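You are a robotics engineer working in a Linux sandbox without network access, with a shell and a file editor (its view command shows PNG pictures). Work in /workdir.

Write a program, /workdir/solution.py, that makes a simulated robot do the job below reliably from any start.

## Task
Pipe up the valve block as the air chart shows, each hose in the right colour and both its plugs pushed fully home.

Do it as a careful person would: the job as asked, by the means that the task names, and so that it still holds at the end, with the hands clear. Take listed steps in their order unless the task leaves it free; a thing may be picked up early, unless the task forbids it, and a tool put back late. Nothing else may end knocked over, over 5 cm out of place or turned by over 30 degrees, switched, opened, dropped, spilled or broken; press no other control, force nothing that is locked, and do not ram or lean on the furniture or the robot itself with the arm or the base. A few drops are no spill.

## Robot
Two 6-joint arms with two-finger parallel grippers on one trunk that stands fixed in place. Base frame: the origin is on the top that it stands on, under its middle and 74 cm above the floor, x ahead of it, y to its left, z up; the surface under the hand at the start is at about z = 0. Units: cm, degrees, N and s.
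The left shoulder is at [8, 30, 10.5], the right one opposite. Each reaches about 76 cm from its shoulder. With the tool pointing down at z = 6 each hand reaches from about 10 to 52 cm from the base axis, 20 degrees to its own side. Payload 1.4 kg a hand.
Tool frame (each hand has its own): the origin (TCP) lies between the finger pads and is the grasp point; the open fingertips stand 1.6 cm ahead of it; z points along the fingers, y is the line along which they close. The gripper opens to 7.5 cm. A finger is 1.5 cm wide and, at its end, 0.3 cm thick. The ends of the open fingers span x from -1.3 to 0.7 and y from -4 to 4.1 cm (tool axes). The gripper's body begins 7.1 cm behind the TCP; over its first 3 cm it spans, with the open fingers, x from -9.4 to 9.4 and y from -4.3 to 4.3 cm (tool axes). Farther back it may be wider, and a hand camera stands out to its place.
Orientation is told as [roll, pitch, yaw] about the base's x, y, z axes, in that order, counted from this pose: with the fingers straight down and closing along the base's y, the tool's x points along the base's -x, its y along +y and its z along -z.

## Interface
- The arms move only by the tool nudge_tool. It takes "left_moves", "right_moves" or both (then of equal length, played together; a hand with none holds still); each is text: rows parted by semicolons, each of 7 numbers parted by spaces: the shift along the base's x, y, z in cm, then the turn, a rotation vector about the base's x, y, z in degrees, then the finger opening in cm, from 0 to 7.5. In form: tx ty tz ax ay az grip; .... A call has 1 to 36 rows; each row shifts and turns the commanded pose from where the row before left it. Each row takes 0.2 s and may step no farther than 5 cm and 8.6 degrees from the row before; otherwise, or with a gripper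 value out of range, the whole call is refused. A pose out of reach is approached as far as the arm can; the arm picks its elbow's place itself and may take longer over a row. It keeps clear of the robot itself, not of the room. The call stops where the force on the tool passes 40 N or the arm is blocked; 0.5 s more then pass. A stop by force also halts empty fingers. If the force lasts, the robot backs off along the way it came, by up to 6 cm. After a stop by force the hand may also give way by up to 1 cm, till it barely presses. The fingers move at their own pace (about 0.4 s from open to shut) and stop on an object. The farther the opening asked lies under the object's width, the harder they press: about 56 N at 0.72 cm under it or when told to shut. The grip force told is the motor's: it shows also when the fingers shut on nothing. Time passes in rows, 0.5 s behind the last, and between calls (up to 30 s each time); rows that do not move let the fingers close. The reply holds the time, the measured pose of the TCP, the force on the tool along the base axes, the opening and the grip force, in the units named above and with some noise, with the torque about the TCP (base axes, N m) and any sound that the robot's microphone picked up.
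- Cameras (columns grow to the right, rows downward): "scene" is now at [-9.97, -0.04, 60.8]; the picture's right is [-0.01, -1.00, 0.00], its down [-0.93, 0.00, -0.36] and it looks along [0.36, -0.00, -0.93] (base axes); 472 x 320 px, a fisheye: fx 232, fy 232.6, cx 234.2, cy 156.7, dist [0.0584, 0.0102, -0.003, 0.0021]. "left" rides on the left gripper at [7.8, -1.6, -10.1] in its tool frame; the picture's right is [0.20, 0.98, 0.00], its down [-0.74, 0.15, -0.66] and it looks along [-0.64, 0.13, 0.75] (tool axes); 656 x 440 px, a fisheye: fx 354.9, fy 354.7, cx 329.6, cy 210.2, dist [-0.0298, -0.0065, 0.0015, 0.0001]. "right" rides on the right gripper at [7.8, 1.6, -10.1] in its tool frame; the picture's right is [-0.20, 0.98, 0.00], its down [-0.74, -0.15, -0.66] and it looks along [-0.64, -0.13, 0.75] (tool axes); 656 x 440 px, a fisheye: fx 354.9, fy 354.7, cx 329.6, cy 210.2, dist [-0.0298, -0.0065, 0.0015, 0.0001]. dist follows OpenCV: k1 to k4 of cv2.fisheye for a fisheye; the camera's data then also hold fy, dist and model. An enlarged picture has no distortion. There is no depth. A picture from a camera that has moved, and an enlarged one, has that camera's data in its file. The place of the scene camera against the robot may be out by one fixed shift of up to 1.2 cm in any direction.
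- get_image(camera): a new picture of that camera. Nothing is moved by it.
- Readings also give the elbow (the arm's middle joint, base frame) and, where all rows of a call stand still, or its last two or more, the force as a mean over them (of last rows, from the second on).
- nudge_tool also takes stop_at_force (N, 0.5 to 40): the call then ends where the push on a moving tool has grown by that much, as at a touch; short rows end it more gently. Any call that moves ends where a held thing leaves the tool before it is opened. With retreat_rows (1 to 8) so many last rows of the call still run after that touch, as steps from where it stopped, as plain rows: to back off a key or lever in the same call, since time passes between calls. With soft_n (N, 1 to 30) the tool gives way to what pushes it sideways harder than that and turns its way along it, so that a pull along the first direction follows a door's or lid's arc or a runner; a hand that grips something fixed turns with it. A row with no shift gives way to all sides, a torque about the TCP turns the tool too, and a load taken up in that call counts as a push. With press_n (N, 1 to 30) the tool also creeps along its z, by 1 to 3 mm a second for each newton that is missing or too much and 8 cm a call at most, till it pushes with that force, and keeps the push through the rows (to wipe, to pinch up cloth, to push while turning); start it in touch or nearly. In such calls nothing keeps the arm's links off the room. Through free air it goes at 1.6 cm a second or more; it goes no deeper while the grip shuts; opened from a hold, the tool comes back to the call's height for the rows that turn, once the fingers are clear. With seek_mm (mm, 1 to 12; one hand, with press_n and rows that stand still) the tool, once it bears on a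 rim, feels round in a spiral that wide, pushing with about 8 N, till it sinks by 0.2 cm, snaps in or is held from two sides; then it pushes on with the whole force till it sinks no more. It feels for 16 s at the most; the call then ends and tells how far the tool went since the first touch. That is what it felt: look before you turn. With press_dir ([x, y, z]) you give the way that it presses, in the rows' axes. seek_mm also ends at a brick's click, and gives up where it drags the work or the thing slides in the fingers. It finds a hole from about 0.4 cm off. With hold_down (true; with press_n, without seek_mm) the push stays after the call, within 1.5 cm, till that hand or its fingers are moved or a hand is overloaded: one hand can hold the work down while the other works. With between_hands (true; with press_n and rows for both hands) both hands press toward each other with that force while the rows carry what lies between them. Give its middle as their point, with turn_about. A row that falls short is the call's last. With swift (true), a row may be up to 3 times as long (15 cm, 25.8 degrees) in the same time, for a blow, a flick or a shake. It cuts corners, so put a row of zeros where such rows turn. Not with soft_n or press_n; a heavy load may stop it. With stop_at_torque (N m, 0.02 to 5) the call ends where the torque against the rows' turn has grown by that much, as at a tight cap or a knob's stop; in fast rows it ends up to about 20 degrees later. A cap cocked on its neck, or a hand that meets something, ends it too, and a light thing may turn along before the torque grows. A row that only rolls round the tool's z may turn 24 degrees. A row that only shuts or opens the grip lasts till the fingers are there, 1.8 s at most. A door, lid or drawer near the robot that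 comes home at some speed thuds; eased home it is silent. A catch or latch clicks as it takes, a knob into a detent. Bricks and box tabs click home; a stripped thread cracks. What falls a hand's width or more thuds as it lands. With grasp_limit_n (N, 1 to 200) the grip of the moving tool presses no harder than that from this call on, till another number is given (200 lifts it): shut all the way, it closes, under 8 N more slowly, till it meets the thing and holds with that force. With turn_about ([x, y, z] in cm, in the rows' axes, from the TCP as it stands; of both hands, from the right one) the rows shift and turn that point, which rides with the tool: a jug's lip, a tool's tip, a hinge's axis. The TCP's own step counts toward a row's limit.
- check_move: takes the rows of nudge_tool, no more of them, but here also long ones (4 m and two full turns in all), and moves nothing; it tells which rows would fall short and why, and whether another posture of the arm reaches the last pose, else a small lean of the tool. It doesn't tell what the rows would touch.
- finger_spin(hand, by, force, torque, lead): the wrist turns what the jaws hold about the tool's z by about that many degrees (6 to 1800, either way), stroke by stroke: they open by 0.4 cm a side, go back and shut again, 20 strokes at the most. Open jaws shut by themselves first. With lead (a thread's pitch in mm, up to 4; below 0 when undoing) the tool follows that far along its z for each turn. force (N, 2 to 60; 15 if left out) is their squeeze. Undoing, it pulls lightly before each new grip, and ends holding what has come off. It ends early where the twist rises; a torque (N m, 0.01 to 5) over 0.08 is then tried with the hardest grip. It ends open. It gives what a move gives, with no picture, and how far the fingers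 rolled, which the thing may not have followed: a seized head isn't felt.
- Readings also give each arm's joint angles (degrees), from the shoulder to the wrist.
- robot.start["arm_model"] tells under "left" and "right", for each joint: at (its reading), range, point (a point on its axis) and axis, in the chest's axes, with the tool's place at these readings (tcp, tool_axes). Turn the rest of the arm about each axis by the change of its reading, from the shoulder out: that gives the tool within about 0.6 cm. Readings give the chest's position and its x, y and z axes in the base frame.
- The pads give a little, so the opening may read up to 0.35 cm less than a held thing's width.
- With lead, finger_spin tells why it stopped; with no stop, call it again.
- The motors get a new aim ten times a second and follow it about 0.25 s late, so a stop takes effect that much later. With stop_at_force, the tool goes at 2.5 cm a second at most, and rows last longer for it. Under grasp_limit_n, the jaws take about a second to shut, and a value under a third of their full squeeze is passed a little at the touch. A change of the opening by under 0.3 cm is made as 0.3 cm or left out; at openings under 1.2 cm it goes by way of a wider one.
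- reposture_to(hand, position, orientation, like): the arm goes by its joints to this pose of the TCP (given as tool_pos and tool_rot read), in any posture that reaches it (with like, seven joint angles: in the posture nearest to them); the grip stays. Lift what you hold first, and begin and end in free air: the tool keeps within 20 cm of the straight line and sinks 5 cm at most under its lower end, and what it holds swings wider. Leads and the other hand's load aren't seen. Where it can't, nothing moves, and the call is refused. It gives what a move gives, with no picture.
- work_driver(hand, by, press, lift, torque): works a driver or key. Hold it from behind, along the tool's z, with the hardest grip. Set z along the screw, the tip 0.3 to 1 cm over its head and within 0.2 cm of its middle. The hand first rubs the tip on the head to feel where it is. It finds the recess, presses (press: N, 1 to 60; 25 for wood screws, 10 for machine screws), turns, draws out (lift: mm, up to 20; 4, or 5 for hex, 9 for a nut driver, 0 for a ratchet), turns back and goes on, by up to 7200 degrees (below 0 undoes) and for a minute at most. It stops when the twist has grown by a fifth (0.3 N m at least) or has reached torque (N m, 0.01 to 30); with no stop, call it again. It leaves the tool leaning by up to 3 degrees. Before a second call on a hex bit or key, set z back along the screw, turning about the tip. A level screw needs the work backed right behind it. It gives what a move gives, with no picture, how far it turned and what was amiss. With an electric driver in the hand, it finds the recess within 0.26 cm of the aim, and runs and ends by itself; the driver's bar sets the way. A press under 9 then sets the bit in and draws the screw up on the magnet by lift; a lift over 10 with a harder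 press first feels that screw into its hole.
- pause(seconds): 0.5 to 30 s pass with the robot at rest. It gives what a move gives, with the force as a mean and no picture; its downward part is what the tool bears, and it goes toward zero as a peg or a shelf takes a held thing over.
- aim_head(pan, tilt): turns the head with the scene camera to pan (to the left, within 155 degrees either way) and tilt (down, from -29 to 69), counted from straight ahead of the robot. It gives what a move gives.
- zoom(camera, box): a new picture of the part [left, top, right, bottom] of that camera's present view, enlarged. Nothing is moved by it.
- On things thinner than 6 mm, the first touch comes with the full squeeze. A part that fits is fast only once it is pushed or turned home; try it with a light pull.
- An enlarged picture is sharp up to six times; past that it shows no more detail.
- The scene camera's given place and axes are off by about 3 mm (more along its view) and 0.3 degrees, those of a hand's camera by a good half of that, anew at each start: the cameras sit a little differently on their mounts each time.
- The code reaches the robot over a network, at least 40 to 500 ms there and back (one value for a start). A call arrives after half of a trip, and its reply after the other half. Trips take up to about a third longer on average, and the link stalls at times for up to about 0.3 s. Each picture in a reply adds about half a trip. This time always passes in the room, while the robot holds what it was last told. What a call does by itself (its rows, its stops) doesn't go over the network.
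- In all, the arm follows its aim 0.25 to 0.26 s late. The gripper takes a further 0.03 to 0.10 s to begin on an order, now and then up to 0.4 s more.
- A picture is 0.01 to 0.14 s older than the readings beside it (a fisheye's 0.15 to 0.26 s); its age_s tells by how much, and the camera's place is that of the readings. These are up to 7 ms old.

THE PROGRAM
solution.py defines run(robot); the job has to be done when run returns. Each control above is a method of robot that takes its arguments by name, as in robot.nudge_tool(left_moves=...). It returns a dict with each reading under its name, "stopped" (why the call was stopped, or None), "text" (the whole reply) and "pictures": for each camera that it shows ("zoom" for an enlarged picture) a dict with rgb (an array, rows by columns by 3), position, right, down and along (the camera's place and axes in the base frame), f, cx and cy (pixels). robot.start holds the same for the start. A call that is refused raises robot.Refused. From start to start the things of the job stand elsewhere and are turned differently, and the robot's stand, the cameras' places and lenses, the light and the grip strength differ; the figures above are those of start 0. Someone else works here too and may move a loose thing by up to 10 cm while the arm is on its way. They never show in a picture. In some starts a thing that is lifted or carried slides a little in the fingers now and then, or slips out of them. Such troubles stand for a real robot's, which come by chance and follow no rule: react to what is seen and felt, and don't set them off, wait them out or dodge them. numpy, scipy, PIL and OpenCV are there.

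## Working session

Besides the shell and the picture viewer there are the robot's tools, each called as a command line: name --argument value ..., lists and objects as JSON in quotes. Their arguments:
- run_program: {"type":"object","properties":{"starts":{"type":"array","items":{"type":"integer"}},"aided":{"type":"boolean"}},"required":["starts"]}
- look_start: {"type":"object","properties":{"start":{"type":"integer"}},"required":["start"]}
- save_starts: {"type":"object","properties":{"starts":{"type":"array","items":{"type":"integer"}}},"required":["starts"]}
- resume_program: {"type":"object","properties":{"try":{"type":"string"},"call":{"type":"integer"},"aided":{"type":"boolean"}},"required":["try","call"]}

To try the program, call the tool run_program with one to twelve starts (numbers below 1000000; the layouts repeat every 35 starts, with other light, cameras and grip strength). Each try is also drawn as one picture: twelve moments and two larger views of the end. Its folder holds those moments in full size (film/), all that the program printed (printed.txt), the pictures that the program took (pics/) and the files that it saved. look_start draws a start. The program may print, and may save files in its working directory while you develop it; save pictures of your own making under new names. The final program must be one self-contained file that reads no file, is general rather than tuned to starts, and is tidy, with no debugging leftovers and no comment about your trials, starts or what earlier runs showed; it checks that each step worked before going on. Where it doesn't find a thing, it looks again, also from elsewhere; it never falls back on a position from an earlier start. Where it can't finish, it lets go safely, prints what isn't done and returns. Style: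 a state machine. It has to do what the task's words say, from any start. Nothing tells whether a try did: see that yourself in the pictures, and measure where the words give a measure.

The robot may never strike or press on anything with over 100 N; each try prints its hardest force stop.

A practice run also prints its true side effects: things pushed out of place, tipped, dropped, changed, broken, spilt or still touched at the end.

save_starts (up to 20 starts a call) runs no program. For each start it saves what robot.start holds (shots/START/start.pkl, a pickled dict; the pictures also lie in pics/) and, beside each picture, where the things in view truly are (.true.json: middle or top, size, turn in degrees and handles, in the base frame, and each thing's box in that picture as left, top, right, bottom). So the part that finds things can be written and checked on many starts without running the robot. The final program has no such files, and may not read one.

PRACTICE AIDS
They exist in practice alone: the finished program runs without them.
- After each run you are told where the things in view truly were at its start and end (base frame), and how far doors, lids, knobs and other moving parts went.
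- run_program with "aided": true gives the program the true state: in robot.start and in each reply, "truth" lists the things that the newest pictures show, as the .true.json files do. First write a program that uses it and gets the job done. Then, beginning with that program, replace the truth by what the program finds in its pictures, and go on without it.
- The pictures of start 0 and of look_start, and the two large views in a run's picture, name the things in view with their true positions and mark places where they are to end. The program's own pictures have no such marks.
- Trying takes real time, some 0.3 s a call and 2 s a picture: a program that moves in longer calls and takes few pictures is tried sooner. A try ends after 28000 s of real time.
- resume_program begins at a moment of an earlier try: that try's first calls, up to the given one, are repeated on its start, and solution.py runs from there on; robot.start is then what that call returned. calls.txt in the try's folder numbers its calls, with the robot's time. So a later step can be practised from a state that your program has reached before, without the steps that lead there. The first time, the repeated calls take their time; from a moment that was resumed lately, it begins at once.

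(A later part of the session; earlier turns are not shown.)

```bash
cd /workdir/dev/src; cat p7*
```

```text
# ---------------------------------------------------------------- the job

HEAD_AIMS = [(0, 52), (10, 58), (-10, 58), (0, 46)]
TABLE_TILES = [(20.0, 62.0), (-22.0, 22.0), (-58.0, -20.0)]
JAW_VIEW = sheet(PAD, AHEAD, LEFT, 2.6, 2.6, 2.6)
INSPECTION = np.array([-STANDOFF, 0.0, -1.15])
PROBES = [(0.0, 0.11), (0.0, 0.11), (0.0, -0.04), (0.0, 0.11), (0.0, 0.28), (0.15, 0.11)]
MOST_MOVES = 60
MOST_SNAGS = 6


def box_round(point, half):
    return point + np.array(list(itertools.product((-half, half), (-half, half), (-half / 2, half / 2))))


def nominal_hold(colour):
    """A well-taken plug in the tool's frame."""
    return plug_in_port(ORIGIN, 0, colour, 0.0).moved(port_grip(ORIGIN, 0, 0.0).inverse())


@dataclass
class Trip:
    """What is known during one move, from leaving the parking place to coming back."""
    move: Move
    pickup: Pose = None
    held: Plug = None
    drift: Pose = None
    misses: int = 0
    snags: int = 0


class Job:
    """The state machine. Each state does its step, checks it and returns the next state."""

    def __init__(self, robot):
        self.rig = Rig(robot)
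        self.jig = self.lines = self.face_marks = self.chart_marks = self.head_aim = None
        self.table = self.room = self.trip = None
        self.hoses, self.seated, self.free, self.home = [], [], set(), {}
        self.earlier = {colour: [] for colour in COLOURS}
        self.failures = []
        self.moves = self.fruitless = 0

    def run(self):
        state = self.unfold
        while state is not None:
            note("STATE", state.__name__)  # DEV
            self.rig.robot.tag = state.__name__  # DEV
            try:
                state = state()
            except Exception as snag:
                note("SNAG", snag, "" if isinstance(snag, Snag) else "BUG " + __import__("traceback").format_exc())  # DEV
                state = self.after_snag(snag)

    @property
    def side(self):
        return self.trip.move.side

    @property
    def hand(self):
        return self.rig.pose[self.side]

    def go(self, path, **options):
        self.rig.follow({self.side: path}, **options)

    # Looking and planning.

    def unfold(self):
        self.rig.follow({side: way_to_park(side, self.rig.pose[side]) for side in SIDES})
        return self.locate if self.head_aim is None else self.look_again

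    def table_pictures(self):
        return [self.rig.head_picture(np.array([[x, y, 0.0] for x in (5.0, 44.0) for y in span]))
                for span in TABLE_TILES]

    def face_pictures(self, jig):
        return [self.rig.head_picture(jig.place([[0.0, y + dy, z] for dy in (-11.5, 11.5) for z in (-2.0, 5.0)]))
                for y in (21.0, 0.0, -26.0)]

    def locate(self):
        rig = self.rig
        for aim in HEAD_AIMS:
            rig.aim_head(*aim)
            rough = find_jig_roughly(self.table_pictures())
            if rough is None:
                continue
            faces = self.face_pictures(rough)
            jig = refine_jig(faces, rough)
            if jig is None:
                continue
            chart = rig.head_picture(jig.place([CHART_FOOT + y * LEFT - height * CHART_DOWN
                                                for y in (-24.0, 24.0) for height in (-2.0, 31.0)]))
            self.lines = read_chart(chart, faces, jig)
            if self.lines:
                self.face_marks, self.chart_marks = face_landmarks(faces, jig), chart_landmarks(chart, jig)
                rig.head_shift = (PORT_Z - jig.pos[2]) * UP
                self.jig = jig.shifted(rig.head_shift)
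                note("jig", self.jig.pos, bearing(jig.rot[:, 0]), rig.head_shift, self.lines)  # DEV
                self.head_aim = aim
                return self.survey
        return self.give_up("the valve block or its chart could not be made out")

    def check_fittings(self):
        """Finds the plugs that sit in fittings. `home` holds the least depth at which each counts as home."""
        self.rig.aim_head(*self.head_aim)
        faces = self.face_pictures(self.jig)
        self.seated = []
        in_use = {port: line.colour for line in self.lines for port in line.ports if port not in self.free}
        for port, colour in in_use.items():
            picture = best_view(faces, self.jig.place(port_point(port)))
            depth = seated_depth(picture, self.jig, port, colour)
            note("port", port, depth, "bore", find_bore(picture, self.jig.inverse() @ picture.pose, port, 0.2)[1], "collar", seated_depth.debug, self.home.get(port, "-"))  # DEV
            if find_bore(picture, self.jig.inverse() @ picture.pose, port, 0.2)[1] > 0.55:
                self.free.add(port)
                self.home.pop(port, None)
            elif depth is not None:
                self.seated.append(plug_in_port(self.jig, port, colour, min(depth, HOME_DEPTH)))
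                least = self.home.pop(port, np.inf)
                if depth >= least:
                    self.home[port] = max(least, depth - 0.11)
            elif port in self.home:
                self.seated.append(plug_in_port(self.jig, port, colour, HOME_DEPTH))
        return self.survey if self.undone() else self.finish

    def undone(self):
        return [line for line in self.lines if any(port not in self.home for port in line.ports)]

    def survey(self):
        self.table = TableMap(self.table_pictures(), np.array([22.0, 2.0]), 23.0, 64.0)
        self.table.blank(self.rig.outline())
        self.hoses = map_hoses(self.table, self.jig, self.lines, self.seated, self.earlier)
        self.room = Room(self.jig, self.table, [plug.port for plug in self.seated])
        note_survey(self)  # DEV
        return self.plan

    def plan(self):
        self.moves += 1
        if self.moves > MOST_MOVES:
            return self.give_up("too many moves have failed")
        planner = Planner(self.room, self.lines, self.hoses, self.failures, self.fruitless)
        pushes = (planner.push_for(plug) for plug in self.seated if plug.port not in self.home)
        move = next(filter(None, pushes), None) or planner.next_move()
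        self.fruitless += 1
        if move is None:
            return self.look_again
        note("MOVE", move.kind, move.cost, move.side, move.plug.colour, move.plug.middle, bearing(move.plug.axis), "port", move.port, move.style, "grip", move.grip.pos, tool_angles(move.grip.rot), "goal", move.goal and move.goal.pos)  # DEV
        self.trip = Trip(move)
        return self.approach

    def look_again(self):
        self.rig.aim_head(*HEAD_AIMS[self.moves % len(HEAD_AIMS)])
        return self.survey

    # Taking a plug or a hose.

    def approach(self):
        move = self.trip.move
        self.rig.grip[self.side] = OPENING
        self.go(joined(self.side, [self.hand, parking_poses(self.side)[0], move.way_in[0]]) + move.way_in[1:])
        return {"fit": self.take_plug, "shift": self.take_hose, "push": self.regrip}[move.kind]

    def table_offset(self, point):
        """How far from its place in the map the hand camera sees what lies round a point."""
        near = TableMap([self.rig.hand_picture(self.side)], point, 7.0, 7.0)
        note("offset", *self.table.offset_of(near, 3.5))  # DEV
        return self.table.offset_of(near, 3.5)

    def sight(self, guess, reach):
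        picture = self.rig.hand_picture(self.side, self.hand.local(box_round(guess.middle, 4.0)))
        plug = sight_loose_plug(picture, guess, reach)
        note("sight", plug.middle, bearing(plug.axis), plug.axis[2], plug.score, "moved", plug.middle - guess.middle)  # DEV
        return plug

    def take_plug(self):
        move = self.trip.move
        offset, _ = self.table_offset(move.plug.at(PLUG_LENGTH))
        plug = self.sight(move.plug.moved(ORIGIN.shifted(offset)), 2.4)
        eye = self.rig.lens[self.side].pose.pos
        alike = [other for hose in self.hoses if hose.colour == plug.colour for other in hose.loose() if other.score]
        if max(alike, key=lambda other: unit(other.middle + offset - eye) @ unit(plug.middle - eye)) is not move.plug:
            raise Snag("another plug lies where this one should")
        for height in (2.2, 0.7, 0.7):
            hover = plug_grip(plug, *move.style).shifted(height * UP)
            if plug.score < 0.4 or np.linalg.norm(plug.middle - move.plug.middle) > 4.5:
                raise Snag("the plug is not where it was")
            if height < 1.0 and np.linalg.norm(hover.pos - self.hand.pos) < 0.25:
                break
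            self.go([hover], stride=1.0, stop_at_force=10)
            plug = self.sight(plug, 1.0)
        self.rig.set_grip(self.side, 2.0)
        self.rig.feel(self.side, [plug_grip(plug, *move.style)], 0.15)
        note("at grip", self.hand.local(plug.at(GRIP_BACK)) - PAD)  # DEV
        self.rig.set_grip(self.side, 0.0)
        self.trip.pickup, self.trip.held = self.hand, nominal_hold(plug.colour)
        self.check_width()
        return self.carry

    def check_width(self):
        if not 0.95 < self.rig.width(self.side) < 1.55:
            raise Snag("the fingers do not hold a plug's body")

    def take_hose(self):
        move = self.trip.move
        offset, agreement = self.table_offset(move.grip.pos)
        if agreement < 0.45:
            raise Snag("the hose is not where it was")
        self.go([move.grip.shifted(offset + 2.8 * UP)], stride=1.5)
        self.rig.feel(self.side, [move.grip.shifted(offset - 1.0 * UP)], 0.25)
        self.rig.set_grip(self.side, 0.0)
        self.trip.pickup = self.hand
        if not 0.08 < self.rig.width(self.side) < 1.55:
            raise Snag("the fingers have missed the hose")
        return self.shift

    def shift(self):
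        *path, goal = self.trip.move.way_across
        self.lay_down(path, goal.shifted((self.trip.pickup.pos - self.trip.move.grip.pos) * UP))
        return self.release

    def lay_down(self, path, goal):
        self.go(path + [goal.shifted(1.5 * UP)], stride=2.0, stop_at_force=12)
        self.rig.feel(self.side, [goal], 0.25)

    # Fitting a plug.

    def carry(self):
        self.go(self.trip.move.way_across, stride=2.0, stop_at_force=12)
        return self.inspect

    def inspect(self):
        """Measures how the plug sits in the fingers, against the plain wall under the fitting."""
        trip = self.trip
        self.check_width()
        self.steer(self.locate_hand(), self.lined_up(INSPECTION))
        picture = self.rig.hand_picture(self.side, JAW_VIEW)
        seen = sight_held_plug(picture, trip.held.moved(self.hand), self.hand.rot[:, 1], 5.0)
        held = seen.moved(self.hand.inverse())
        pitch, seat = turn_onto(nominal_hold(held.colour).axis, held.axis)[1], held.at(GRIP_BACK) - PAD
        note("held", seat, "along", seat @ held.axis, "pitch", pitch, held.score, collar_colour(picture, seen))  # DEV
        if held.score < 0.25 or collar_colour(picture, seen) != held.colour:
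            raise Snag("the plug in the fingers is not the one that was meant")
        if not -9.0 < pitch < 12.0 or np.linalg.norm(seat) > 1.1 or seat @ held.axis < -0.8:
            raise Snag("the plug sits badly in the fingers")
        trip.held = held
        return self.align

    def locate_hand(self):
        """The hand's true pose in the jig's frame."""
        trip = self.trip
        picture = self.rig.hand_picture(self.side)
        known = [trip.drift @ picture.pose] if trip.drift else []
        for guesses in (known, camera_guesses(picture, self.jig.inverse() @ picture.pose, self.face_marks)):
            fits = [fit_camera(picture, guess, self.face_marks, self.chart_marks) for guess in guesses]
            camera, support = max(fits, key=lambda fit: fit[1], default=(None, 0))
            note("   support", [fit[1] for fit in fits])  # DEV
            if support >= 8:
                trip.drift = camera @ picture.pose.inverse()
                return trip.drift @ self.hand
        raise Snag("the hand camera cannot make out the fittings")

    def steer(self, tool, want, gain=1.0):
        """Moves the hand from its true pose in the jig's frame toward another."""
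        want = tool.toward(want, gain)
        turn = self.jig.rot @ want.rot @ tool.rot.T @ self.jig.rot.T
        self.go([Pose(self.hand.pos + self.jig.rot @ (want.pos - tool.pos), turn @ self.hand.rot)], stride=0.6, rest=2)

    def tip_offset(self, tool):
        offset = tool.place(self.trip.held.at(0.0)) - port_point(self.trip.move.port)
        note("   tip", offset, "tilt", turn_onto(AHEAD, tool.rot @ self.trip.held.axis), "tool", tool_angles(tool.rot))  # DEV
        return offset

    def lined_up(self, tip):
        """The hand's pose that holds the plug square to its fitting with its tip at a given offset.
        The less the plug stands out, the more the fingers must lean to clear the block."""
        held, level = self.trip.held, tool_axes(0.0)
        lean = tool_angles(spin(turn_onto(level @ held.axis, AHEAD)) @ level)[1]
        overhang = (held.at(GRIP_BACK) - PAD) @ held.axis
        rot = tool_axes(0.0, max(lean, np.interp(overhang, (-0.7, 0.0), (LEAN, LEAN - 6.0))))
        return Pose(port_point(self.trip.move.port) + tip - rot @ held.at(0.0), rot)

    def align(self):
        target = np.array([0.0, *PROBES[self.trip.misses]])
        tool = self.locate_hand()
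        self.tip_offset(tool)  # DEV
        for gap, gain in [(2.0, 1.0), (1.0, 1.0), (0.5, 0.9)] + [(0.25, 0.7)] * 6:
            self.steer(tool, self.lined_up(target - gap * AHEAD), gain)
            tool = self.locate_hand()
            error = self.tip_offset(tool) - target
            if gap < 0.6 and error[0] > -0.55 and np.linalg.norm(error[1:]) < 0.09:
                break
        if np.linalg.norm(error[1:]) > 0.4 or error[0] < -1.0:
            raise Snag("the plug cannot be lined up with its fitting")
        return self.push

    def push(self):
        """Pushes ever harder until the plug snaps home, or turns out to have missed the bore."""
        trip = self.trip
        self.free.discard(trip.move.port)
        thrust = Thrust(self.rig, self.side, trip.held.at(0.0), self.jig.rot[:, 0])
        try:
            if self.depth() < 0.0:
                thrust.bear(0.0, 0.2 - self.depth())
            firm = thrust.rise(3.0, 6.0, 9.0, 11.5)
            if firm and self.seen_depth() > 0.25:
                firm = thrust.rise(14.0, 16.0, 18.0, 20.0)
                if firm and not thrust.snapped and 0.7 < self.seen_depth() < 1.45:
                    firm = thrust.rise(22.0, 24.0, 26.0)
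            if firm and thrust.snapped:
                thrust.bear(thrust.force + 1.0, 0.0)
        finally:
            thrust.relax()
        depth = self.seen_depth()
        note("RESULT", thrust.snapped, depth)  # DEV
        if depth > (1.1 if thrust.snapped else 1.35):
            self.home[trip.move.port] = 1.49 if trip.move.kind == "fit" else 1.3
            trip.move.plug.port = trip.move.port
            self.fruitless = 0
            dev_tug(self)  # DEV
            return self.release
        trip.misses += 3 if depth > 0.7 else 1
        if trip.misses >= len(PROBES):
            raise Snag("the plug does not go home")
        self.back_out()
        return self.inspect

    def seen_depth(self):
        return self.tip_offset(self.locate_hand())[0]

    def depth(self):
        return (self.trip.drift @ self.hand).place(self.trip.held.at(0.0))[0]

    def back_out(self):
        """Draws the held plug straight back from its fitting."""
        if self.depth() > 0.3:
            thrust = Thrust(self.rig, self.side, self.trip.held.at(0.0), -self.jig.rot[:, 0])
            for force in (2.0, 4.0, 6.0, 8.0, 10.0, 12.0):
                if self.depth() > 0.0:
                    thrust.bear(force, 0.3)
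            thrust.relax()
        self.go([self.hand.shifted(-max(STANDOFF + self.depth(), 0.0) * self.jig.rot[:, 0])], stride=0.7)

    def regrip(self):
        """Takes hold of a plug that sits in its fitting but is not home."""
        trip = self.trip
        plug = trip.move.plug.moved(self.jig.inverse())
        want = plug_grip(plug).shifted(-0.1 * AHEAD)
        for back in (3.0, 1.2, 0.0, 0.0):
            self.steer(self.locate_hand(), want.shifted(-back * want.rot[:, 2]))
        self.rig.set_grip(self.side, 0.0)
        trip.held = plug.moved(self.locate_hand().inverse())
        trip.pickup = port_grip(self.jig, trip.move.port, -STANDOFF).shifted((BODY_R + 0.3 - PORT_Z) * UP)
        self.check_width()
        return self.push

    def release(self):
        self.rig.set_grip(self.side, OPENING)
        if self.trip.drift:
            self.rig.play({self.side: self.rig.steps(self.hand, [self.hand.shifted(-3.0 * self.hand.rot[:, 2])], 1.0)})
        return self.withdraw

    def withdraw(self):
        path = self.room.way_out(self.side, self.hand)
        self.go(path + joined(self.side, [path[-1]] + parking_poses(self.side)))
        self.trip = None
        return self.check_fittings

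    # Mishaps and endings.

    def after_snag(self, snag):
        trip = self.trip
        if trip is None:
            self.moves += 5
            return self.give_up(snag) if self.moves > MOST_MOVES else self.unfold
        trip.snags += 1
        if trip.snags == 1:
            self.failures.append(trip.move)
        if trip.snags > MOST_SNAGS:
            return self.give_up(snag)
        holding = trip.pickup and self.rig.grip[self.side] == 0.0 and self.rig.width(self.side) > 0.08
        if holding and trip.snags < 3:
            return self.put_back if trip.snags == 1 else self.put_down
        return self.release

    def put_back(self):
        """Lays what the hand holds down where it was taken, by the way that it came."""
        trip = self.trip
        if trip.drift:
            self.back_out()
        way = [trip.pickup] + trip.move.way_across
        nearest = int(np.argmin([np.linalg.norm(pose.pos - self.hand.pos) for pose in way]))
        if np.linalg.norm(self.hand.pos - trip.pickup.pos) > 1.5:
            self.lay_down(way[1:nearest][::-1], trip.pickup.shifted(0.2 * UP))
        return self.release

    def put_down(self):
        """Lowers what the hand holds where it is."""
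        self.rig.feel(self.side, [self.hand.shifted((self.trip.pickup.pos - self.hand.pos) * UP)], 0.4)
        return self.release

    def finish(self):
        print("All hoses are fitted.")

    def give_up(self, reason):
        missing = ", ".join(f"{line.colour} hose" for line in self.undone()) if self.lines else "all hoses"
        print(f"Stopping, as {reason}. Not done: {missing}.")
        return self.let_go

    def let_go(self):
        for side in SIDES:
            if self.rig.grip[side] == 0.0:
                self.rig.set_grip(side, OPENING)


def run(robot):
    robot = Rec(robot)  # DEV
    try:  # DEV
        Job(robot).run()  # DEV
    finally:  # DEV
        robot.save()  # DEV
    return  # DEV
    Job(robot).run()
```

```bash
cd /workdir/dev; cat build.sh rec.py lib.py replay.py m1.py v.py t23.py sumlog.py
```

```text
#!/bin/bash
# build.sh dev | clean
cd /workdir
if [ "$1" = clean ]; then cat dev/src/p*.py | grep -v '# DEV$' | cat -s > /tmp/s.py; python dev/tidy.py /tmp/s.py > solution.py
else cat dev/src/p*.py dev/rec.py "${@:2}" > solution.py; fi
python -m py_compile solution.py && wc -l solution.py


import pickle as _pk
def note(*a):
    if Rec.me: Rec.me.log(*a)
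def note_survey(job):
    R=Rec.me
    if not R: return
    for h in job.hoses: R.log('  hose',h.plugs[0].colour,[(p.port if p.port is not None else (round(float(p.middle[0]),1),round(float(p.middle[1]),1),round(float(bearing(p.axis))),round(float(p.score),2))) for p in h.plugs],h.verdict)
    R.surveys.append(dict(pic=len(R.pics)-1,hoses=[dict(path=h.path,plugs=[(p.colour,p.middle,p.axis,p.score,p.port) for p in h.plugs]) for h in job.hoses],jig=(job.jig.pos,job.jig.rot),shift=job.rig.head_shift,home=set(job.home)))
    T={}
    for p in R.pics[-3:]:
        for t in p['truth'] or []:
            if 'plug' in t['name']: T[tuple(t['centre'])]=t['name'][0]
    if T: R.log('  TRUE',' '.join('%s(%.1f,%.1f,%.1f)'%(n,*c) for c,n in sorted(T.items(),key=lambda i:(i[1],-i[0][1]))))
    R.save()
class Rec:
    """Development wrapper: keeps pictures, readings and notes."""
    me=None
    def __init__(s,robot):
        s.r=robot; s.start=robot.start; s.Refused=robot.Refused; s.last=robot.start; s.pics=[]; s.n=0; s.tag=''
        s.f=open('log.txt','w'); s.truth=None; Rec.me=s; s.surveys=[]
    def __getattr__(s,name):
        def call(**k):
            r=getattr(s.r,name)(**k); s.n+=1
            if 'left_tool_pos' in r: s.last=r
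            if r.get('truth'): s.truth=r['truth']
            for c,p in r.get('pictures',{}).items():
                p={a:b for a,b in p.items() if a!='rgb'}; p.update(tag=s.tag,kind=c,cam=k.get('camera'),truth=r.get('truth'),call=s.n,read={a:b for a,b in s.last.items() if a not in('pictures','truth','arm_model','text')})
                s.pics.append(p)
            if name=='nudge_tool':
                for h in('left','right'):
                    if h+'_moves' in k:
                        extra=[l[:150] for l in r['text'].split('\n') if not l.startswith(('left_','right_','chest','head','time_s','left joints','right joints','stops so far'))]
                        s.log('   .',h,'n',k[h+'_moves'].count(';')+1,r[h+'_tool_pos'],r[h+'_tool_rot'],'F',r.get(h+'_mean force',r[h+'_contact_force']),'w',r[h+'_grip_width'],{a:b for a,b in k.items() if 'moves' not in a} or '',extra or '')
            return r
        return call
    def log(s,*a):
        with np.printoptions(precision=2,suppress=True,linewidth=200):
            print('[%d %.0fs p%d]'%(s.n,s.last['time_s'],len(s.pics)-1),*[('%.2f'%v if isinstance(v,(float,np.floating)) else v) for v in a],file=s.f,flush=True)
    def save(s):
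        _pk.dump(dict(pics=s.pics,surveys=s.surveys),open('rec.pkl','wb'))
DEV_TUG=[]
def dev_tug(job):
    trip=job.trip
    if trip.move.kind=='fit' and trip.move.port in DEV_TUG:
        t=Thrust(job.rig,job.side,trip.held.at(0.0),-job.jig.rot[:,0]); d0=job.tip_offset(job.locate_hand())[0]
        for f in (6,9,11,12,13,14,15):
            t.bear(f,0.0)
            if job.tip_offset(job.locate_hand())[0]<d0-0.12: break
        t.relax(); job.tip_offset(job.locate_hand())
import glob,pickle,sys,time
sys.path.insert(0,'/workdir/dev')
from mont import mont
def note(*a): pass
for _f in sorted(glob.glob('/workdir/dev/src/p*.py')): exec(compile(open(_f).read(),_f,'exec'))
np.set_printoptions(precision=2,suppress=True,linewidth=170)
def load(r): return pickle.load(open(glob.glob('/workdir/runs/'+r)[0]+'/out.pkl','rb'))
def u8(i,g=1.): return (255*np.clip(i/255,0,1)**g).astype(np.uint8)
def draw_plug(pic,plug,outline,half=170,g=0.6):
    im=u8(pic.rgb,g).copy(); pts,_=PlugFinder(pic,plug.colour,outline).edges(plug.middle[None],plug.axis[None])
    for q in pic.pixels(pts[0]): cv2.circle(im,tuple((q*8).astype(int)),9,(0,255,0),-1,cv2.LINE_AA,3)
    c=pic.pixels(plug.at(2.7)); 
    return cv2.getRectSubPix(im,(2*half,2*half),(float(c[0]),float(c[1])))
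def tool_of(p):
    h=p['cam']; rd=p['read']
    return Pose(np.array(rd[h+'_tool_pos']),Rotation.from_euler('xyz',rd[h+'_tool_rot'],degrees=True).as_matrix()@TOOL_DOWN)
def true_plugs(truth):
    out=[]
    for k,t in enumerate(truth):
        if 'plug' in t['name']: out.append((t['name'].split()[0],np.array(t['centre'])))
    return out
def draw_map(table,pics,hoses=(),plugs=()):
    im=u8(mosaic(pics,table.points),0.8).copy()
    px=lambda p:tuple((((table.flat(np.asarray(p))-table.points[0,0])[1::-1]/MAP_STEP)*8).astype(int))
    for k,h in enumerate(hoses):
        for q in h.path: cv2.circle(im,px(q),12,[(0,255,0),(255,0,255),(0,255,255),(255,255,0),(255,0,0)][k%5],-1,cv2.LINE_AA,3)
    for p in plugs:
        cv2.line(im,px(p.at(0)),px(p.at(4.5)),(255,0,0),1,cv2.LINE_AA,3); cv2.circle(im,px(p.at(0)),20,(255,0,0),-1,cv2.LINE_AA,3)
    return np.ascontiguousarray(im[::-1,::-1])
class Run:
    def __init__(s,r):
        s.dir=glob.glob('/workdir/runs/'+r)[0]; d=pickle.load(open(s.dir+'/rec.pkl','rb')); s.pics=d['pics']; s.surveys=d['surveys']
        s.files=sorted([f for f in glob.glob(s.dir+'/pics/*.png') if not f.split('/')[-1].startswith('000')],key=lambda f:int(f.split('/')[-1].split('_')[0]))
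    def raw(s,i):
        p=dict(s.pics[i]); p['rgb']=cv2.imread(s.files[i])[...,::-1]; return p
    def pic(s,i):
        p=s.raw(i); g=None
        if p['kind']=='zoom':
            j=next((j for j in range(i,-1,-1) if s.pics[j]['kind']==p['cam']),None)
            if j is not None: g=Picture(s.raw(j)).gains
        P=Picture(p,g)
        if p['cam']=='scene' and s.surveys: P.pose=P.pose.shifted(s.surveys[0]['shift'])
        return P
    def show(s,idx,cols=3,scale=1,g=0.7,out='/workdir/pics/m.png'):
        mont([u8(s.pic(i).rgb,g) for i in idx],cols,out,['%d %s'%(i,s.pics[i]['tag']) for i in idx],scale)
    def map(s,k):
        v=s.surveys[k]; P=[s.pic(i) for i in range(v['pic']-2,v['pic']+1)]; t=TableMap(P,np.array([22,2,0]),23,64)
        H=[Hose([Plug(*p) for p in h['plugs']],h['path']) for h in v['hoses']]
        return draw_map(t,P,H,[p for h in H for p in h.plugs])
def marks_of(r):
    P=[r.pic(i) for i in range(1,8)]; jig=Pose(*r.surveys[0]['jig'])
    return jig,face_landmarks(P[3:6],jig),chart_landmarks(P[6],jig)
def tool_pose(r,i):
    side=r.pics[i]['cam']; return tool_of(r.pics[i])
"""replays the surveys of runs through the present map_hoses and planner"""
from lib import *
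import re
LINES=[Line('white',(4,9)),Line('blue',(1,2)),Line('blue',(0,3)),Line('orange',(5,8)),Line('orange',(6,7))]
class FakeRig:
    outline=Rig.outline
def survey(r,k,earlier):
    v=r.surveys[k]; P=[r.pic(i) for i in range(v['pic']-2,v['pic']+1)]; t=TableMap(P,np.array([22,2,0]),23,64); jig=Pose(*v['jig'])
    f=FakeRig(); f.reading=r.pics[v['pic']]['read']; t.blank(f.outline())
    seated=[Plug(*p) for h in v['hoses'] for p in h['plugs'] if p[4] is not None]
    return t,P,jig,seated,map_hoses(t,jig,LINES,seated,earlier)
def truth(r,k):
    v=r.surveys[k]; T={}
    for p in r.pics[v['pic']-2:v['pic']+1]:
        for t in p['truth'] or []:
            if 'plug' in t['name']: T[tuple(t['centre'])]=t['name'].split()[0]
    return T
def one(name,plan=True):
    r=Run(name); earlier={c:[] for c in COLOURS}; out=[]
    for k in range(len(r.surveys)):
        t,P,jig,seated,H=survey(r,k,earlier); T=truth(r,k); msg=[]
        for h in H:
            if h.verdict<1 and h.loose(): msg.append('unsure-'+h.colour[0])
            for p in h.loose():
                d=min([np.linalg.norm(np.array(c)[:2]-p.middle[:2]) for c,n in T.items() if n==p.colour and c[2]<4]+[99])
                if T and (d>2 or not p.score): msg.append('%s(%.0f,%.0f) s%.2f d%.1f'%(p.colour[0],*p.middle[:2],p.score,d))
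        if len(H)<5: msg.append('only %d'%len(H))
        m=None
        if plan:
            t0=time.time(); m=Planner(Room(jig,t,[p.port for p in seated]),LINES,H,[],0).next_move()
            m=('%s %.1f %s %s (%.0f,%.0f) %s %s %.1fs'%(m.kind,m.cost,m.side,m.plug.colour,*m.plug.middle[:2],m.port,m.style if m.kind=='fit' else (m.grip.pos[:2],m.goal.pos[:2]),time.time()-t0)) if m else 'NONE'
        out.append('%s %2d n%d %s   %s'%(name[4:],k,len(seated),m,' ; '.join(msg)))
    return out
if __name__=='__main__':
    import multiprocessing as mp
    names=sorted(d[14:] for d in glob.glob('/workdir/runs/'+sys.argv[1]))
    with mp.Pool(4) as pool:
        for o in pool.imap(one,names): print('\n'.join(o))
from lib import *
r=Run(sys.argv[1]); ks=eval(sys.argv[2])
print([v['pic'] for v in r.surveys])
ims=[r.map(k) for k in ks]
cv2.imwrite('/workdir/pics/m.png',np.vstack(ims)[...,::-1])
from lib import *
r=Run(sys.argv[1]); r.show(eval(sys.argv[2]),int(sys.argv[3]) if len(sys.argv)>3 else 3,float(sys.argv[4]) if len(sys.argv)>4 else 0.75)
from lib import *
ims=[]
for name,hp,col in eval(sys.argv[1]):
    rr=Run(name); tool=tool_pose(rr,hp); n=nominal_hold(col); pic=rr.pic(hp); h=sight_held_plug(pic,n.moved(tool),tool.rot[:,1],5.0)
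    im=draw_plug(pic,h,np.vstack([HELD_OUTLINE,sight_held_plug.debug[3]]),130); ims.append(cv2.resize(im,None,fx=2,fy=2,interpolation=cv2.INTER_CUBIC))
    print(name,hp,tool_axes(0)@(h.moved(tool.inverse()).at(GRIP_BACK)-PAD),h.score)
mont(ims,3)
import re,sys,glob
def tips(lines): return [float(re.search(r'tip \[\s*(\S+)',l).group(1)) for l in lines if ' tip [' in l]
for d in sorted(sum([glob.glob('/workdir/runs/'+a) for a in sys.argv[1:]],[])):
    L=open(d+'/log.txt').read().split('\n'); print('==',d[14:])
    st=[i for i,l in enumerate(L) if 'STATE' in l]+[len(L)]
    for a,b in zip(st,st[1:]):
        name=L[a].split()[-1]; seg=L[a:b]; call=L[a].split()[0][1:]
        if name=='plan':
            for l in seg:
                if 'MOVE' in l: print(call,re.sub(r'grip.*','',l.split('] ',1)[1]))
        if name=='align':
            t=[re.search(r'tip (\[[^]]*\])',l).group(1) for l in seg if ' tip [' in l]
            print('     align n%d'%len(t),t[-1] if t else '',end='')
        if name in('push','tug'):
            o=[]
            for l in seg:
                m=re.search(r'F \[([^]]*)\]',l)
                if m: F=[float(v) for v in m.group(1).split(',')]; s='*' if 'snap' in l else ''; s+='!' if 'stopped' in l else ''
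                if ' bear ' in l: o.append('%g:%.0f%s'%(float(l.split()[-3]),-F[0],s))
                if ' tip [' in l: o.append('<%s>'%(' '.join(re.search(r'tip \[([^]]*)\]',l).group(1).split()[:3 if name=='push' and not any('<' in x for x in o) else 1])))
            print(' ' if name=='push' else '        tug',*o)
        for l in seg:
            if 'SNAG' in l: print('   ',l[:160])
```

```bash
cd /workdir/dev; python t23.py "[('017_start18',162,'blue'),('017_start18',260,'blue'),('017_start18',286,'blue'),('017_start18',298,'blue'),('017_start18',324,'blue'),('017_start18',336,'blue')]"; grep -n "held\|MOVE\|SNAG" ../runs/017_start18/log.txt | cut -c1-220
```

```text
017_start18 162 [-0.34 -0.37 -0.25] 0.6333304643630981
017_start18 260 [-0.33 -0.39 -0.26] 0.6233701109886169
017_start18 286 [-0.22 -0.36 -0.19] 0.6193703413009644
017_start18 298 [-0.29 -0.36 -0.21] 0.6277711391448975
017_start18 324 [-0.3  -0.34 -0.17] 0.6195420622825623
017_start18 336 [-0.28 -0.34  0.01] 0.5900534987449646
14:[14 10s p10] MOVE fit 0.85 left blue [29.53  6.65  0.7 ] -97.50 port 3 (0, 0) grip [29.76  8.42  1.57] [-97.5  38.    0. ] goal [29.44  4.34  5.37]
35:[29 45s p16] held [ 0.22 -0.33 -0.29] along -0.35 pitch -0.20 0.57 blue
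103:[61 83s p30] MOVE fit 0.25 left blue [26.21 33.11  0.7 ] 67.50 port 0 (0, 0) grip [25.53 31.47  1.57] [67.5 38.   0. ] goal [29.44 25.34  5.37]
124:[76 117s p36] held [-0.   -0.32 -0.03] along -0.02 pitch -0.70 0.60 blue
182:[107 152s p50] MOVE fit 0.97 right orange [29.73 -7.85  0.7 ] 97.50 port 5 (0, -14) grip [29.75 -9.64  1.54] [ 97.5  38.  -14. ] goal [29.44 -3.66  5.37]
203:[122 186s p56] held [0.26 0.11 0.09] along -0.15 pitch 0.40 0.64 orange
266:[155 225s p70] MOVE fit 0.23 right orange [ 26.41 -31.71   0.7 ] -67.50 port 8 (0, 0) grip [ 25.73 -30.07   1.57] [-67.5  38.    0. ] goal [ 29.45 -22.66   5.37]
287:[170 259s p76] held [ 0.32  0.13 -0.28] along -0.42 pitch 0.50 0.64 orange
344:[199 294s p89] MOVE fit 0.08 right orange [12.4   4.55  0.7 ] 90.00 port 6 (0, 0) grip [12.4   2.77  1.57] [90. 38.  0.] goal [29.45 -7.66  5.37]
365:[214 334s p95] held [ 0.35  0.12 -0.27] along -0.45 pitch 0.80 0.65 orange
428:[246 372s p109] MOVE shift 4.68 right orange [ 11.59 -32.31   0.7 ] -112.50 port None (0.0, 0.0) grip [ 19.49 -16.82   1.18] [63.02  8.    0.  ] goal [ 22.71 -18.97   2.08]
459:[263 413s p116] MOVE shift 3.83 right orange [ 16.13 -33.55   0.7 ] -97.50 port None (0.0, 0.0) grip [ 19.56 -18.47   1.18] [70.51  8.    0.  ] goal [ 22.18 -22.2    2.08]
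490:[280 454s p123] MOVE shift 3.20 right orange [ 17.66 -35.53   0.7 ] -105.00 port None (0.0, 0.0) grip [ 19.72 -23.96   1.18] [69.02  8.    0.  ] goal [ 24.35 -24.08   2.08]
521:[297 496s p130] MOVE fit 0.18 right orange [ 24.87 -35.75   0.7 ] -82.50 port 7 (0, 0) grip [ 24.64 -33.98   1.57] [-82.5  38.    0. ] goal [ 29.45 -17.66   5.37]
542:[312 534s p136] held [ 0.25  0.12 -0.21] along -0.32 pitch 0.70 0.65 orange
601:[341 568s p149] MOVE shift 4.81 left white [18.2  23.15  0.7 ] 90.00 port None (0.0, 0.0) grip [17.93 14.28  1.18] [-90.   8.   0.] goal [22.94 26.33  2.08]
610:[347 588s p150] SNAG the fingers have missed the hose 
631:[356 600s p156] MOVE fit 4.70 left blue [15.6  -5.95  0.7 ] -90.00 port 2 (0, 0) grip [15.6  -4.17  1.57] [-90.  38.   0.] goal [29.44  8.34  5.37]
652:[371 639s p162] held [ 0.45 -0.33 -0.03] along -0.29 pitch 16.00 0.63 blue
653:[371 639s p162] SNAG the plug sits badly in the fingers 
679:[384 669s p168] MOVE fit 0.00 right white [18.2  23.15  0.7 ] 90.00 port 4 (0, 0) grip [18.2  21.37  1.57] [90. 38.  0.] goal [29.44  0.34  5.37]
700:[399 710s p174] held [0.14 0.11 0.02] along -0.10 pitch -0.40 0.54 white
766:[431 749s p187] MOVE shift 4.88 left white [ 15.67 -36.55   0.7 ] -82.50 port None (0.0, 0.0) grip [ 15.45 -18.69   1.13] [-103.48   25.     -0.  ] goal [ 19.37 -19.3    2.03]
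799:[448 793s p194] MOVE shift 4.04 right white [ 14.86 -36.73   0.7 ] -105.00 port None (0.0, 0.0) grip [ 17.53 -20.36   1.18] [81.02  8.    0.  ] goal [ 20.56 -24.15   2.08]
832:[465 836s p201] MOVE fit 0.34 right white [ 19.2  -38.95   0.7 ] -90.00 port 9 (0, 0) grip [ 19.2  -37.17   1.57] [-90.  38.   0.] goal [ 29.45 -33.16   5.37]
853:[480 870s p207] held [-0.02  0.11 -0.2 ] along -0.10 pitch -0.60 0.63 white
916:[510 903s p221] MOVE shift 3.25 left blue [15.8  32.55  0.7 ] 90.00 port None (0.0, 0.0) grip [15.84 18.87  1.18] [-91.5   8.    0. ] goal [21.39 23.13  2.08]
950:[527 946s p228] MOVE fit 0.18 left blue [23.07 36.95  0.7 ] 82.50 port 1 (0, 0) grip [22.84 35.18  1.57] [82.5 38.   0. ] goal [29.44 18.34  5.37]
971:[542 984s p234] held [ 0.08 -0.32 -0.08] along -0.12 pitch -0.00 0.59 blue
1033:[571 1018s p247] MOVE shift 1.07 left blue [13.26 -6.73  0.7 ] -105.00 port None (0.0, 0.0) grip [14.51 -2.17  1.18] [-110.98    8.      0.  ] goal [18.38 -2.01  2.08]
1068:[588 1061s p254] MOVE fit 5.58 left blue [17.2  -6.55  0.7 ] -90.00 port 2 (0, 0) grip [17.2  -4.77  1.57] [-90.  38.   0.] goal [29.44  8.34  5.37]
1089:[603 1099s p260] held [ 0.45 -0.34 -0.03] along -0.29 pitch 16.00 0.62 blue
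1090:[603 1099s p260] SNAG the plug sits badly in the fingers 
1119:[616 1128s p266] MOVE shift 1.46 left blue [16.8  -6.75  0.7 ] -90.00 port None (0.0, 0.0) grip [16.86 -2.04  1.18] [-95.98   8.     0.  ] goal [20.37  1.92  2.08]
1154:[633 1171s p273] MOVE shift 1.18 left blue [18.47 -6.15  0.7 ] -82.50 port None (0.0, 0.0) grip [17.88 -1.48  1.18] [-83.98   8.     0.  ] goal [15.42  2.54  2.08]
1189:[650 1214s p280] MOVE fit 2.08 left blue [12.06 -3.53  0.7 ] -105.00 port 2 (0, 0) grip [12.52 -1.81  1.57] [-105.   38.    0.] goal [29.44  8.34  5.37]
1210:[665 1252s p286] held [ 0.29 -0.33  0.03] along -0.15 pitch 14.70 0.62 blue
1211:[665 1252s p286] SNAG the plug sits badly in the fingers 
1240:[678 1282s p292] MOVE fit 7.58 left blue [11.26 -3.93  0.7 ] -105.00 port 2 (0, 0) grip [11.72 -2.21  1.57] [-105.   38.    0.] goal [29.44  8.34  5.37]
1261:[693 1321s p298] held [ 0.34 -0.33 -0.01] along -0.21 pitch 16.00 0.63 blue
1262:[693 1321s p298] SNAG the plug sits badly in the fingers 
1291:[706 1352s p304] MOVE shift 1.84 right blue [10.59 -3.91  0.7 ] -112.50 port None (0.0, 0.0) grip [12.42  0.78  1.18] [66.02  8.    0.  ] goal [16.03  1.02  2.08]
1326:[723 1394s p311] MOVE shift 2.08 left blue [13.33 -4.35  0.7 ] -97.50 port None (0.0, 0.0) grip [13.98  0.36  1.18] [-101.98    8.      0.  ] goal [22.43  4.14  2.08]
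1361:[740 1439s p318] MOVE fit 8.58 left blue [13.19 -6.71  0.7 ] -112.50 port 2 (0, 0) grip [13.87 -5.07  1.57] [-112.5   38.    -0. ] goal [29.44  8.34  5.37]
1382:[755 1478s p324] held [ 0.33 -0.34 -0.06] along -0.25 pitch 16.00 0.62 blue
1383:[755 1478s p324] SNAG the plug sits badly in the fingers 
1412:[768 1509s p330] MOVE fit 14.08 left blue [12.99 -6.71  0.7 ] -112.50 port 2 (0, 0) grip [13.67 -5.07  1.57] [-112.5   38.    -0. ] goal [29.44  8.34  5.37]
1433:[783 1548s p336] held [ 0.21 -0.32 -0.21] along -0.30 pitch -0.00 0.59 blue
```

View /workdir/pics/m.png

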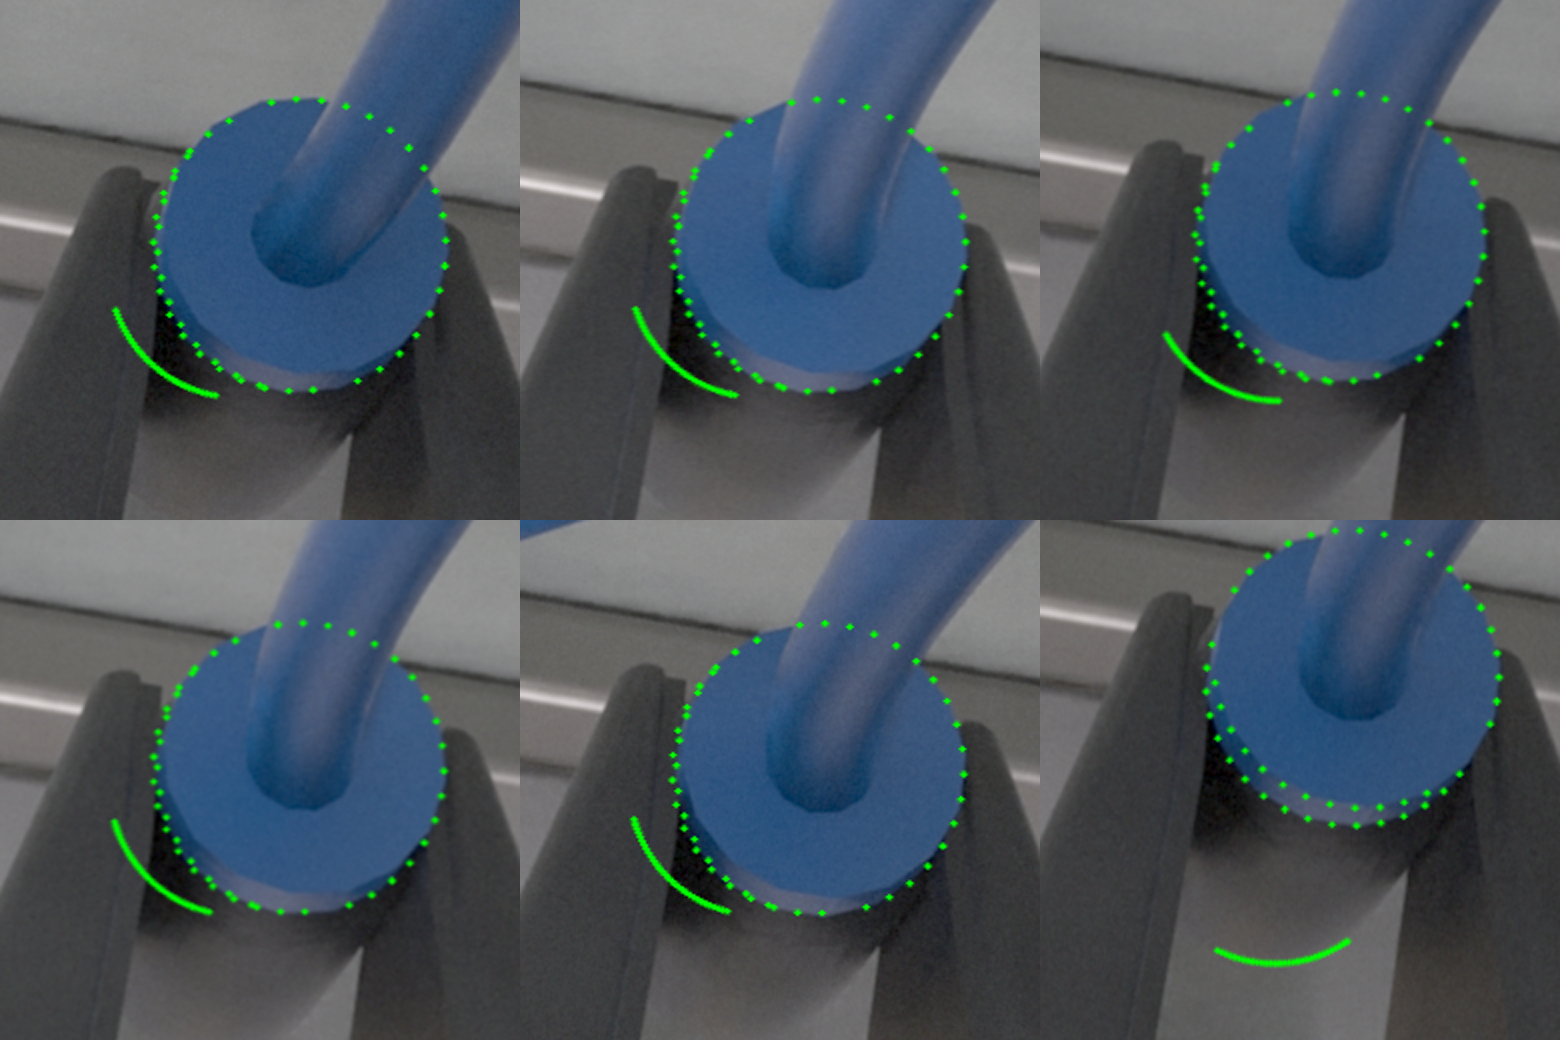

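```bash
cd /workdir/dev; cat heldset.py heldtest.py; nproc; free -g
```

```text
from lib import *
import re,os
out=pickle.load(open('held.pkl','rb')) if os.path.exists('held.pkl') else {}
for d in sorted(sum([glob.glob('/workdir/runs/'+a) for a in sys.argv[1:]],[])):
    name=d[14:]; L=open(d+'/log.txt').read().split('\n'); r=Run(name); jig,fm,cm=marks_of(r)
    pn=lambda l:int(l.split()[2][1:-1])
    for i,l in enumerate(L):
        if 'MOVE' in l: mv=l.split(); colour=mv[7]; port=int(re.search(r'port (\w+)',l).group(1).replace('None','0')); kind=mv[4]
        if ' held [' in l: hp=pn(l)
        if 'RESULT True' in l and kind=='fit':
            k=pn(next(x for x in L[i::-1] if 'STATE tug' in x))+1 if name<'014' else pn(l)
            pic=r.pic(k); cam=locate_camera(pic,jig.inverse()@pic.pose,fm,cm)
            if cam is None: continue
            tool=cam@pic.pose.inverse()@tool_pose(r,k)
            t=plug_in_port(Pose(np.zeros(3),np.eye(3)),port,colour,HOME_DEPTH).moved(tool.inverse())
            out[name,hp]=(colour,t.middle,t.axis,r.pics[hp]['cam'])
pickle.dump(out,open('held.pkl','wb')); print(len(out))
from lib import *
D=pickle.load(open('held.pkl','rb')); R={}
def evaluate(f,verbose=True,keys=None):
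    E=[]
    for (name,hp),(colour,m,a,side) in D.items():
        if keys and not name.startswith(keys): continue
        r=R.setdefault(name,Run(name)); pic=r.pic(hp); tool=tool_pose(r,hp); T=Plug(colour,m,a)
        h=f(pic,nominal_hold(colour).moved(tool),tool.rot[:,1],5.0).moved(tool.inverse())
        F=tool_axes(0); e=F@(h.at(0)-T.at(0)); c=F@(h.at(4.35)-T.at(4.35)); E.append(e)
        if verbose: print(name,hp,side[0],colour[0],'true seat',F@(T.at(GRIP_BACK)-PAD),'tip err',e,'collar err',c,'score %.2f'%h.score)
    E=np.array(E); print('mean',E.mean(0),'std',E.std(0),'max',np.abs(E-E.mean(0)).max(0))
if __name__=='__main__': evaluate(sight_held_plug)
2
               total        used        free      shared  buff/cache   available
Mem:               3           0           3           0           0           3
Swap:              0           0           0
```

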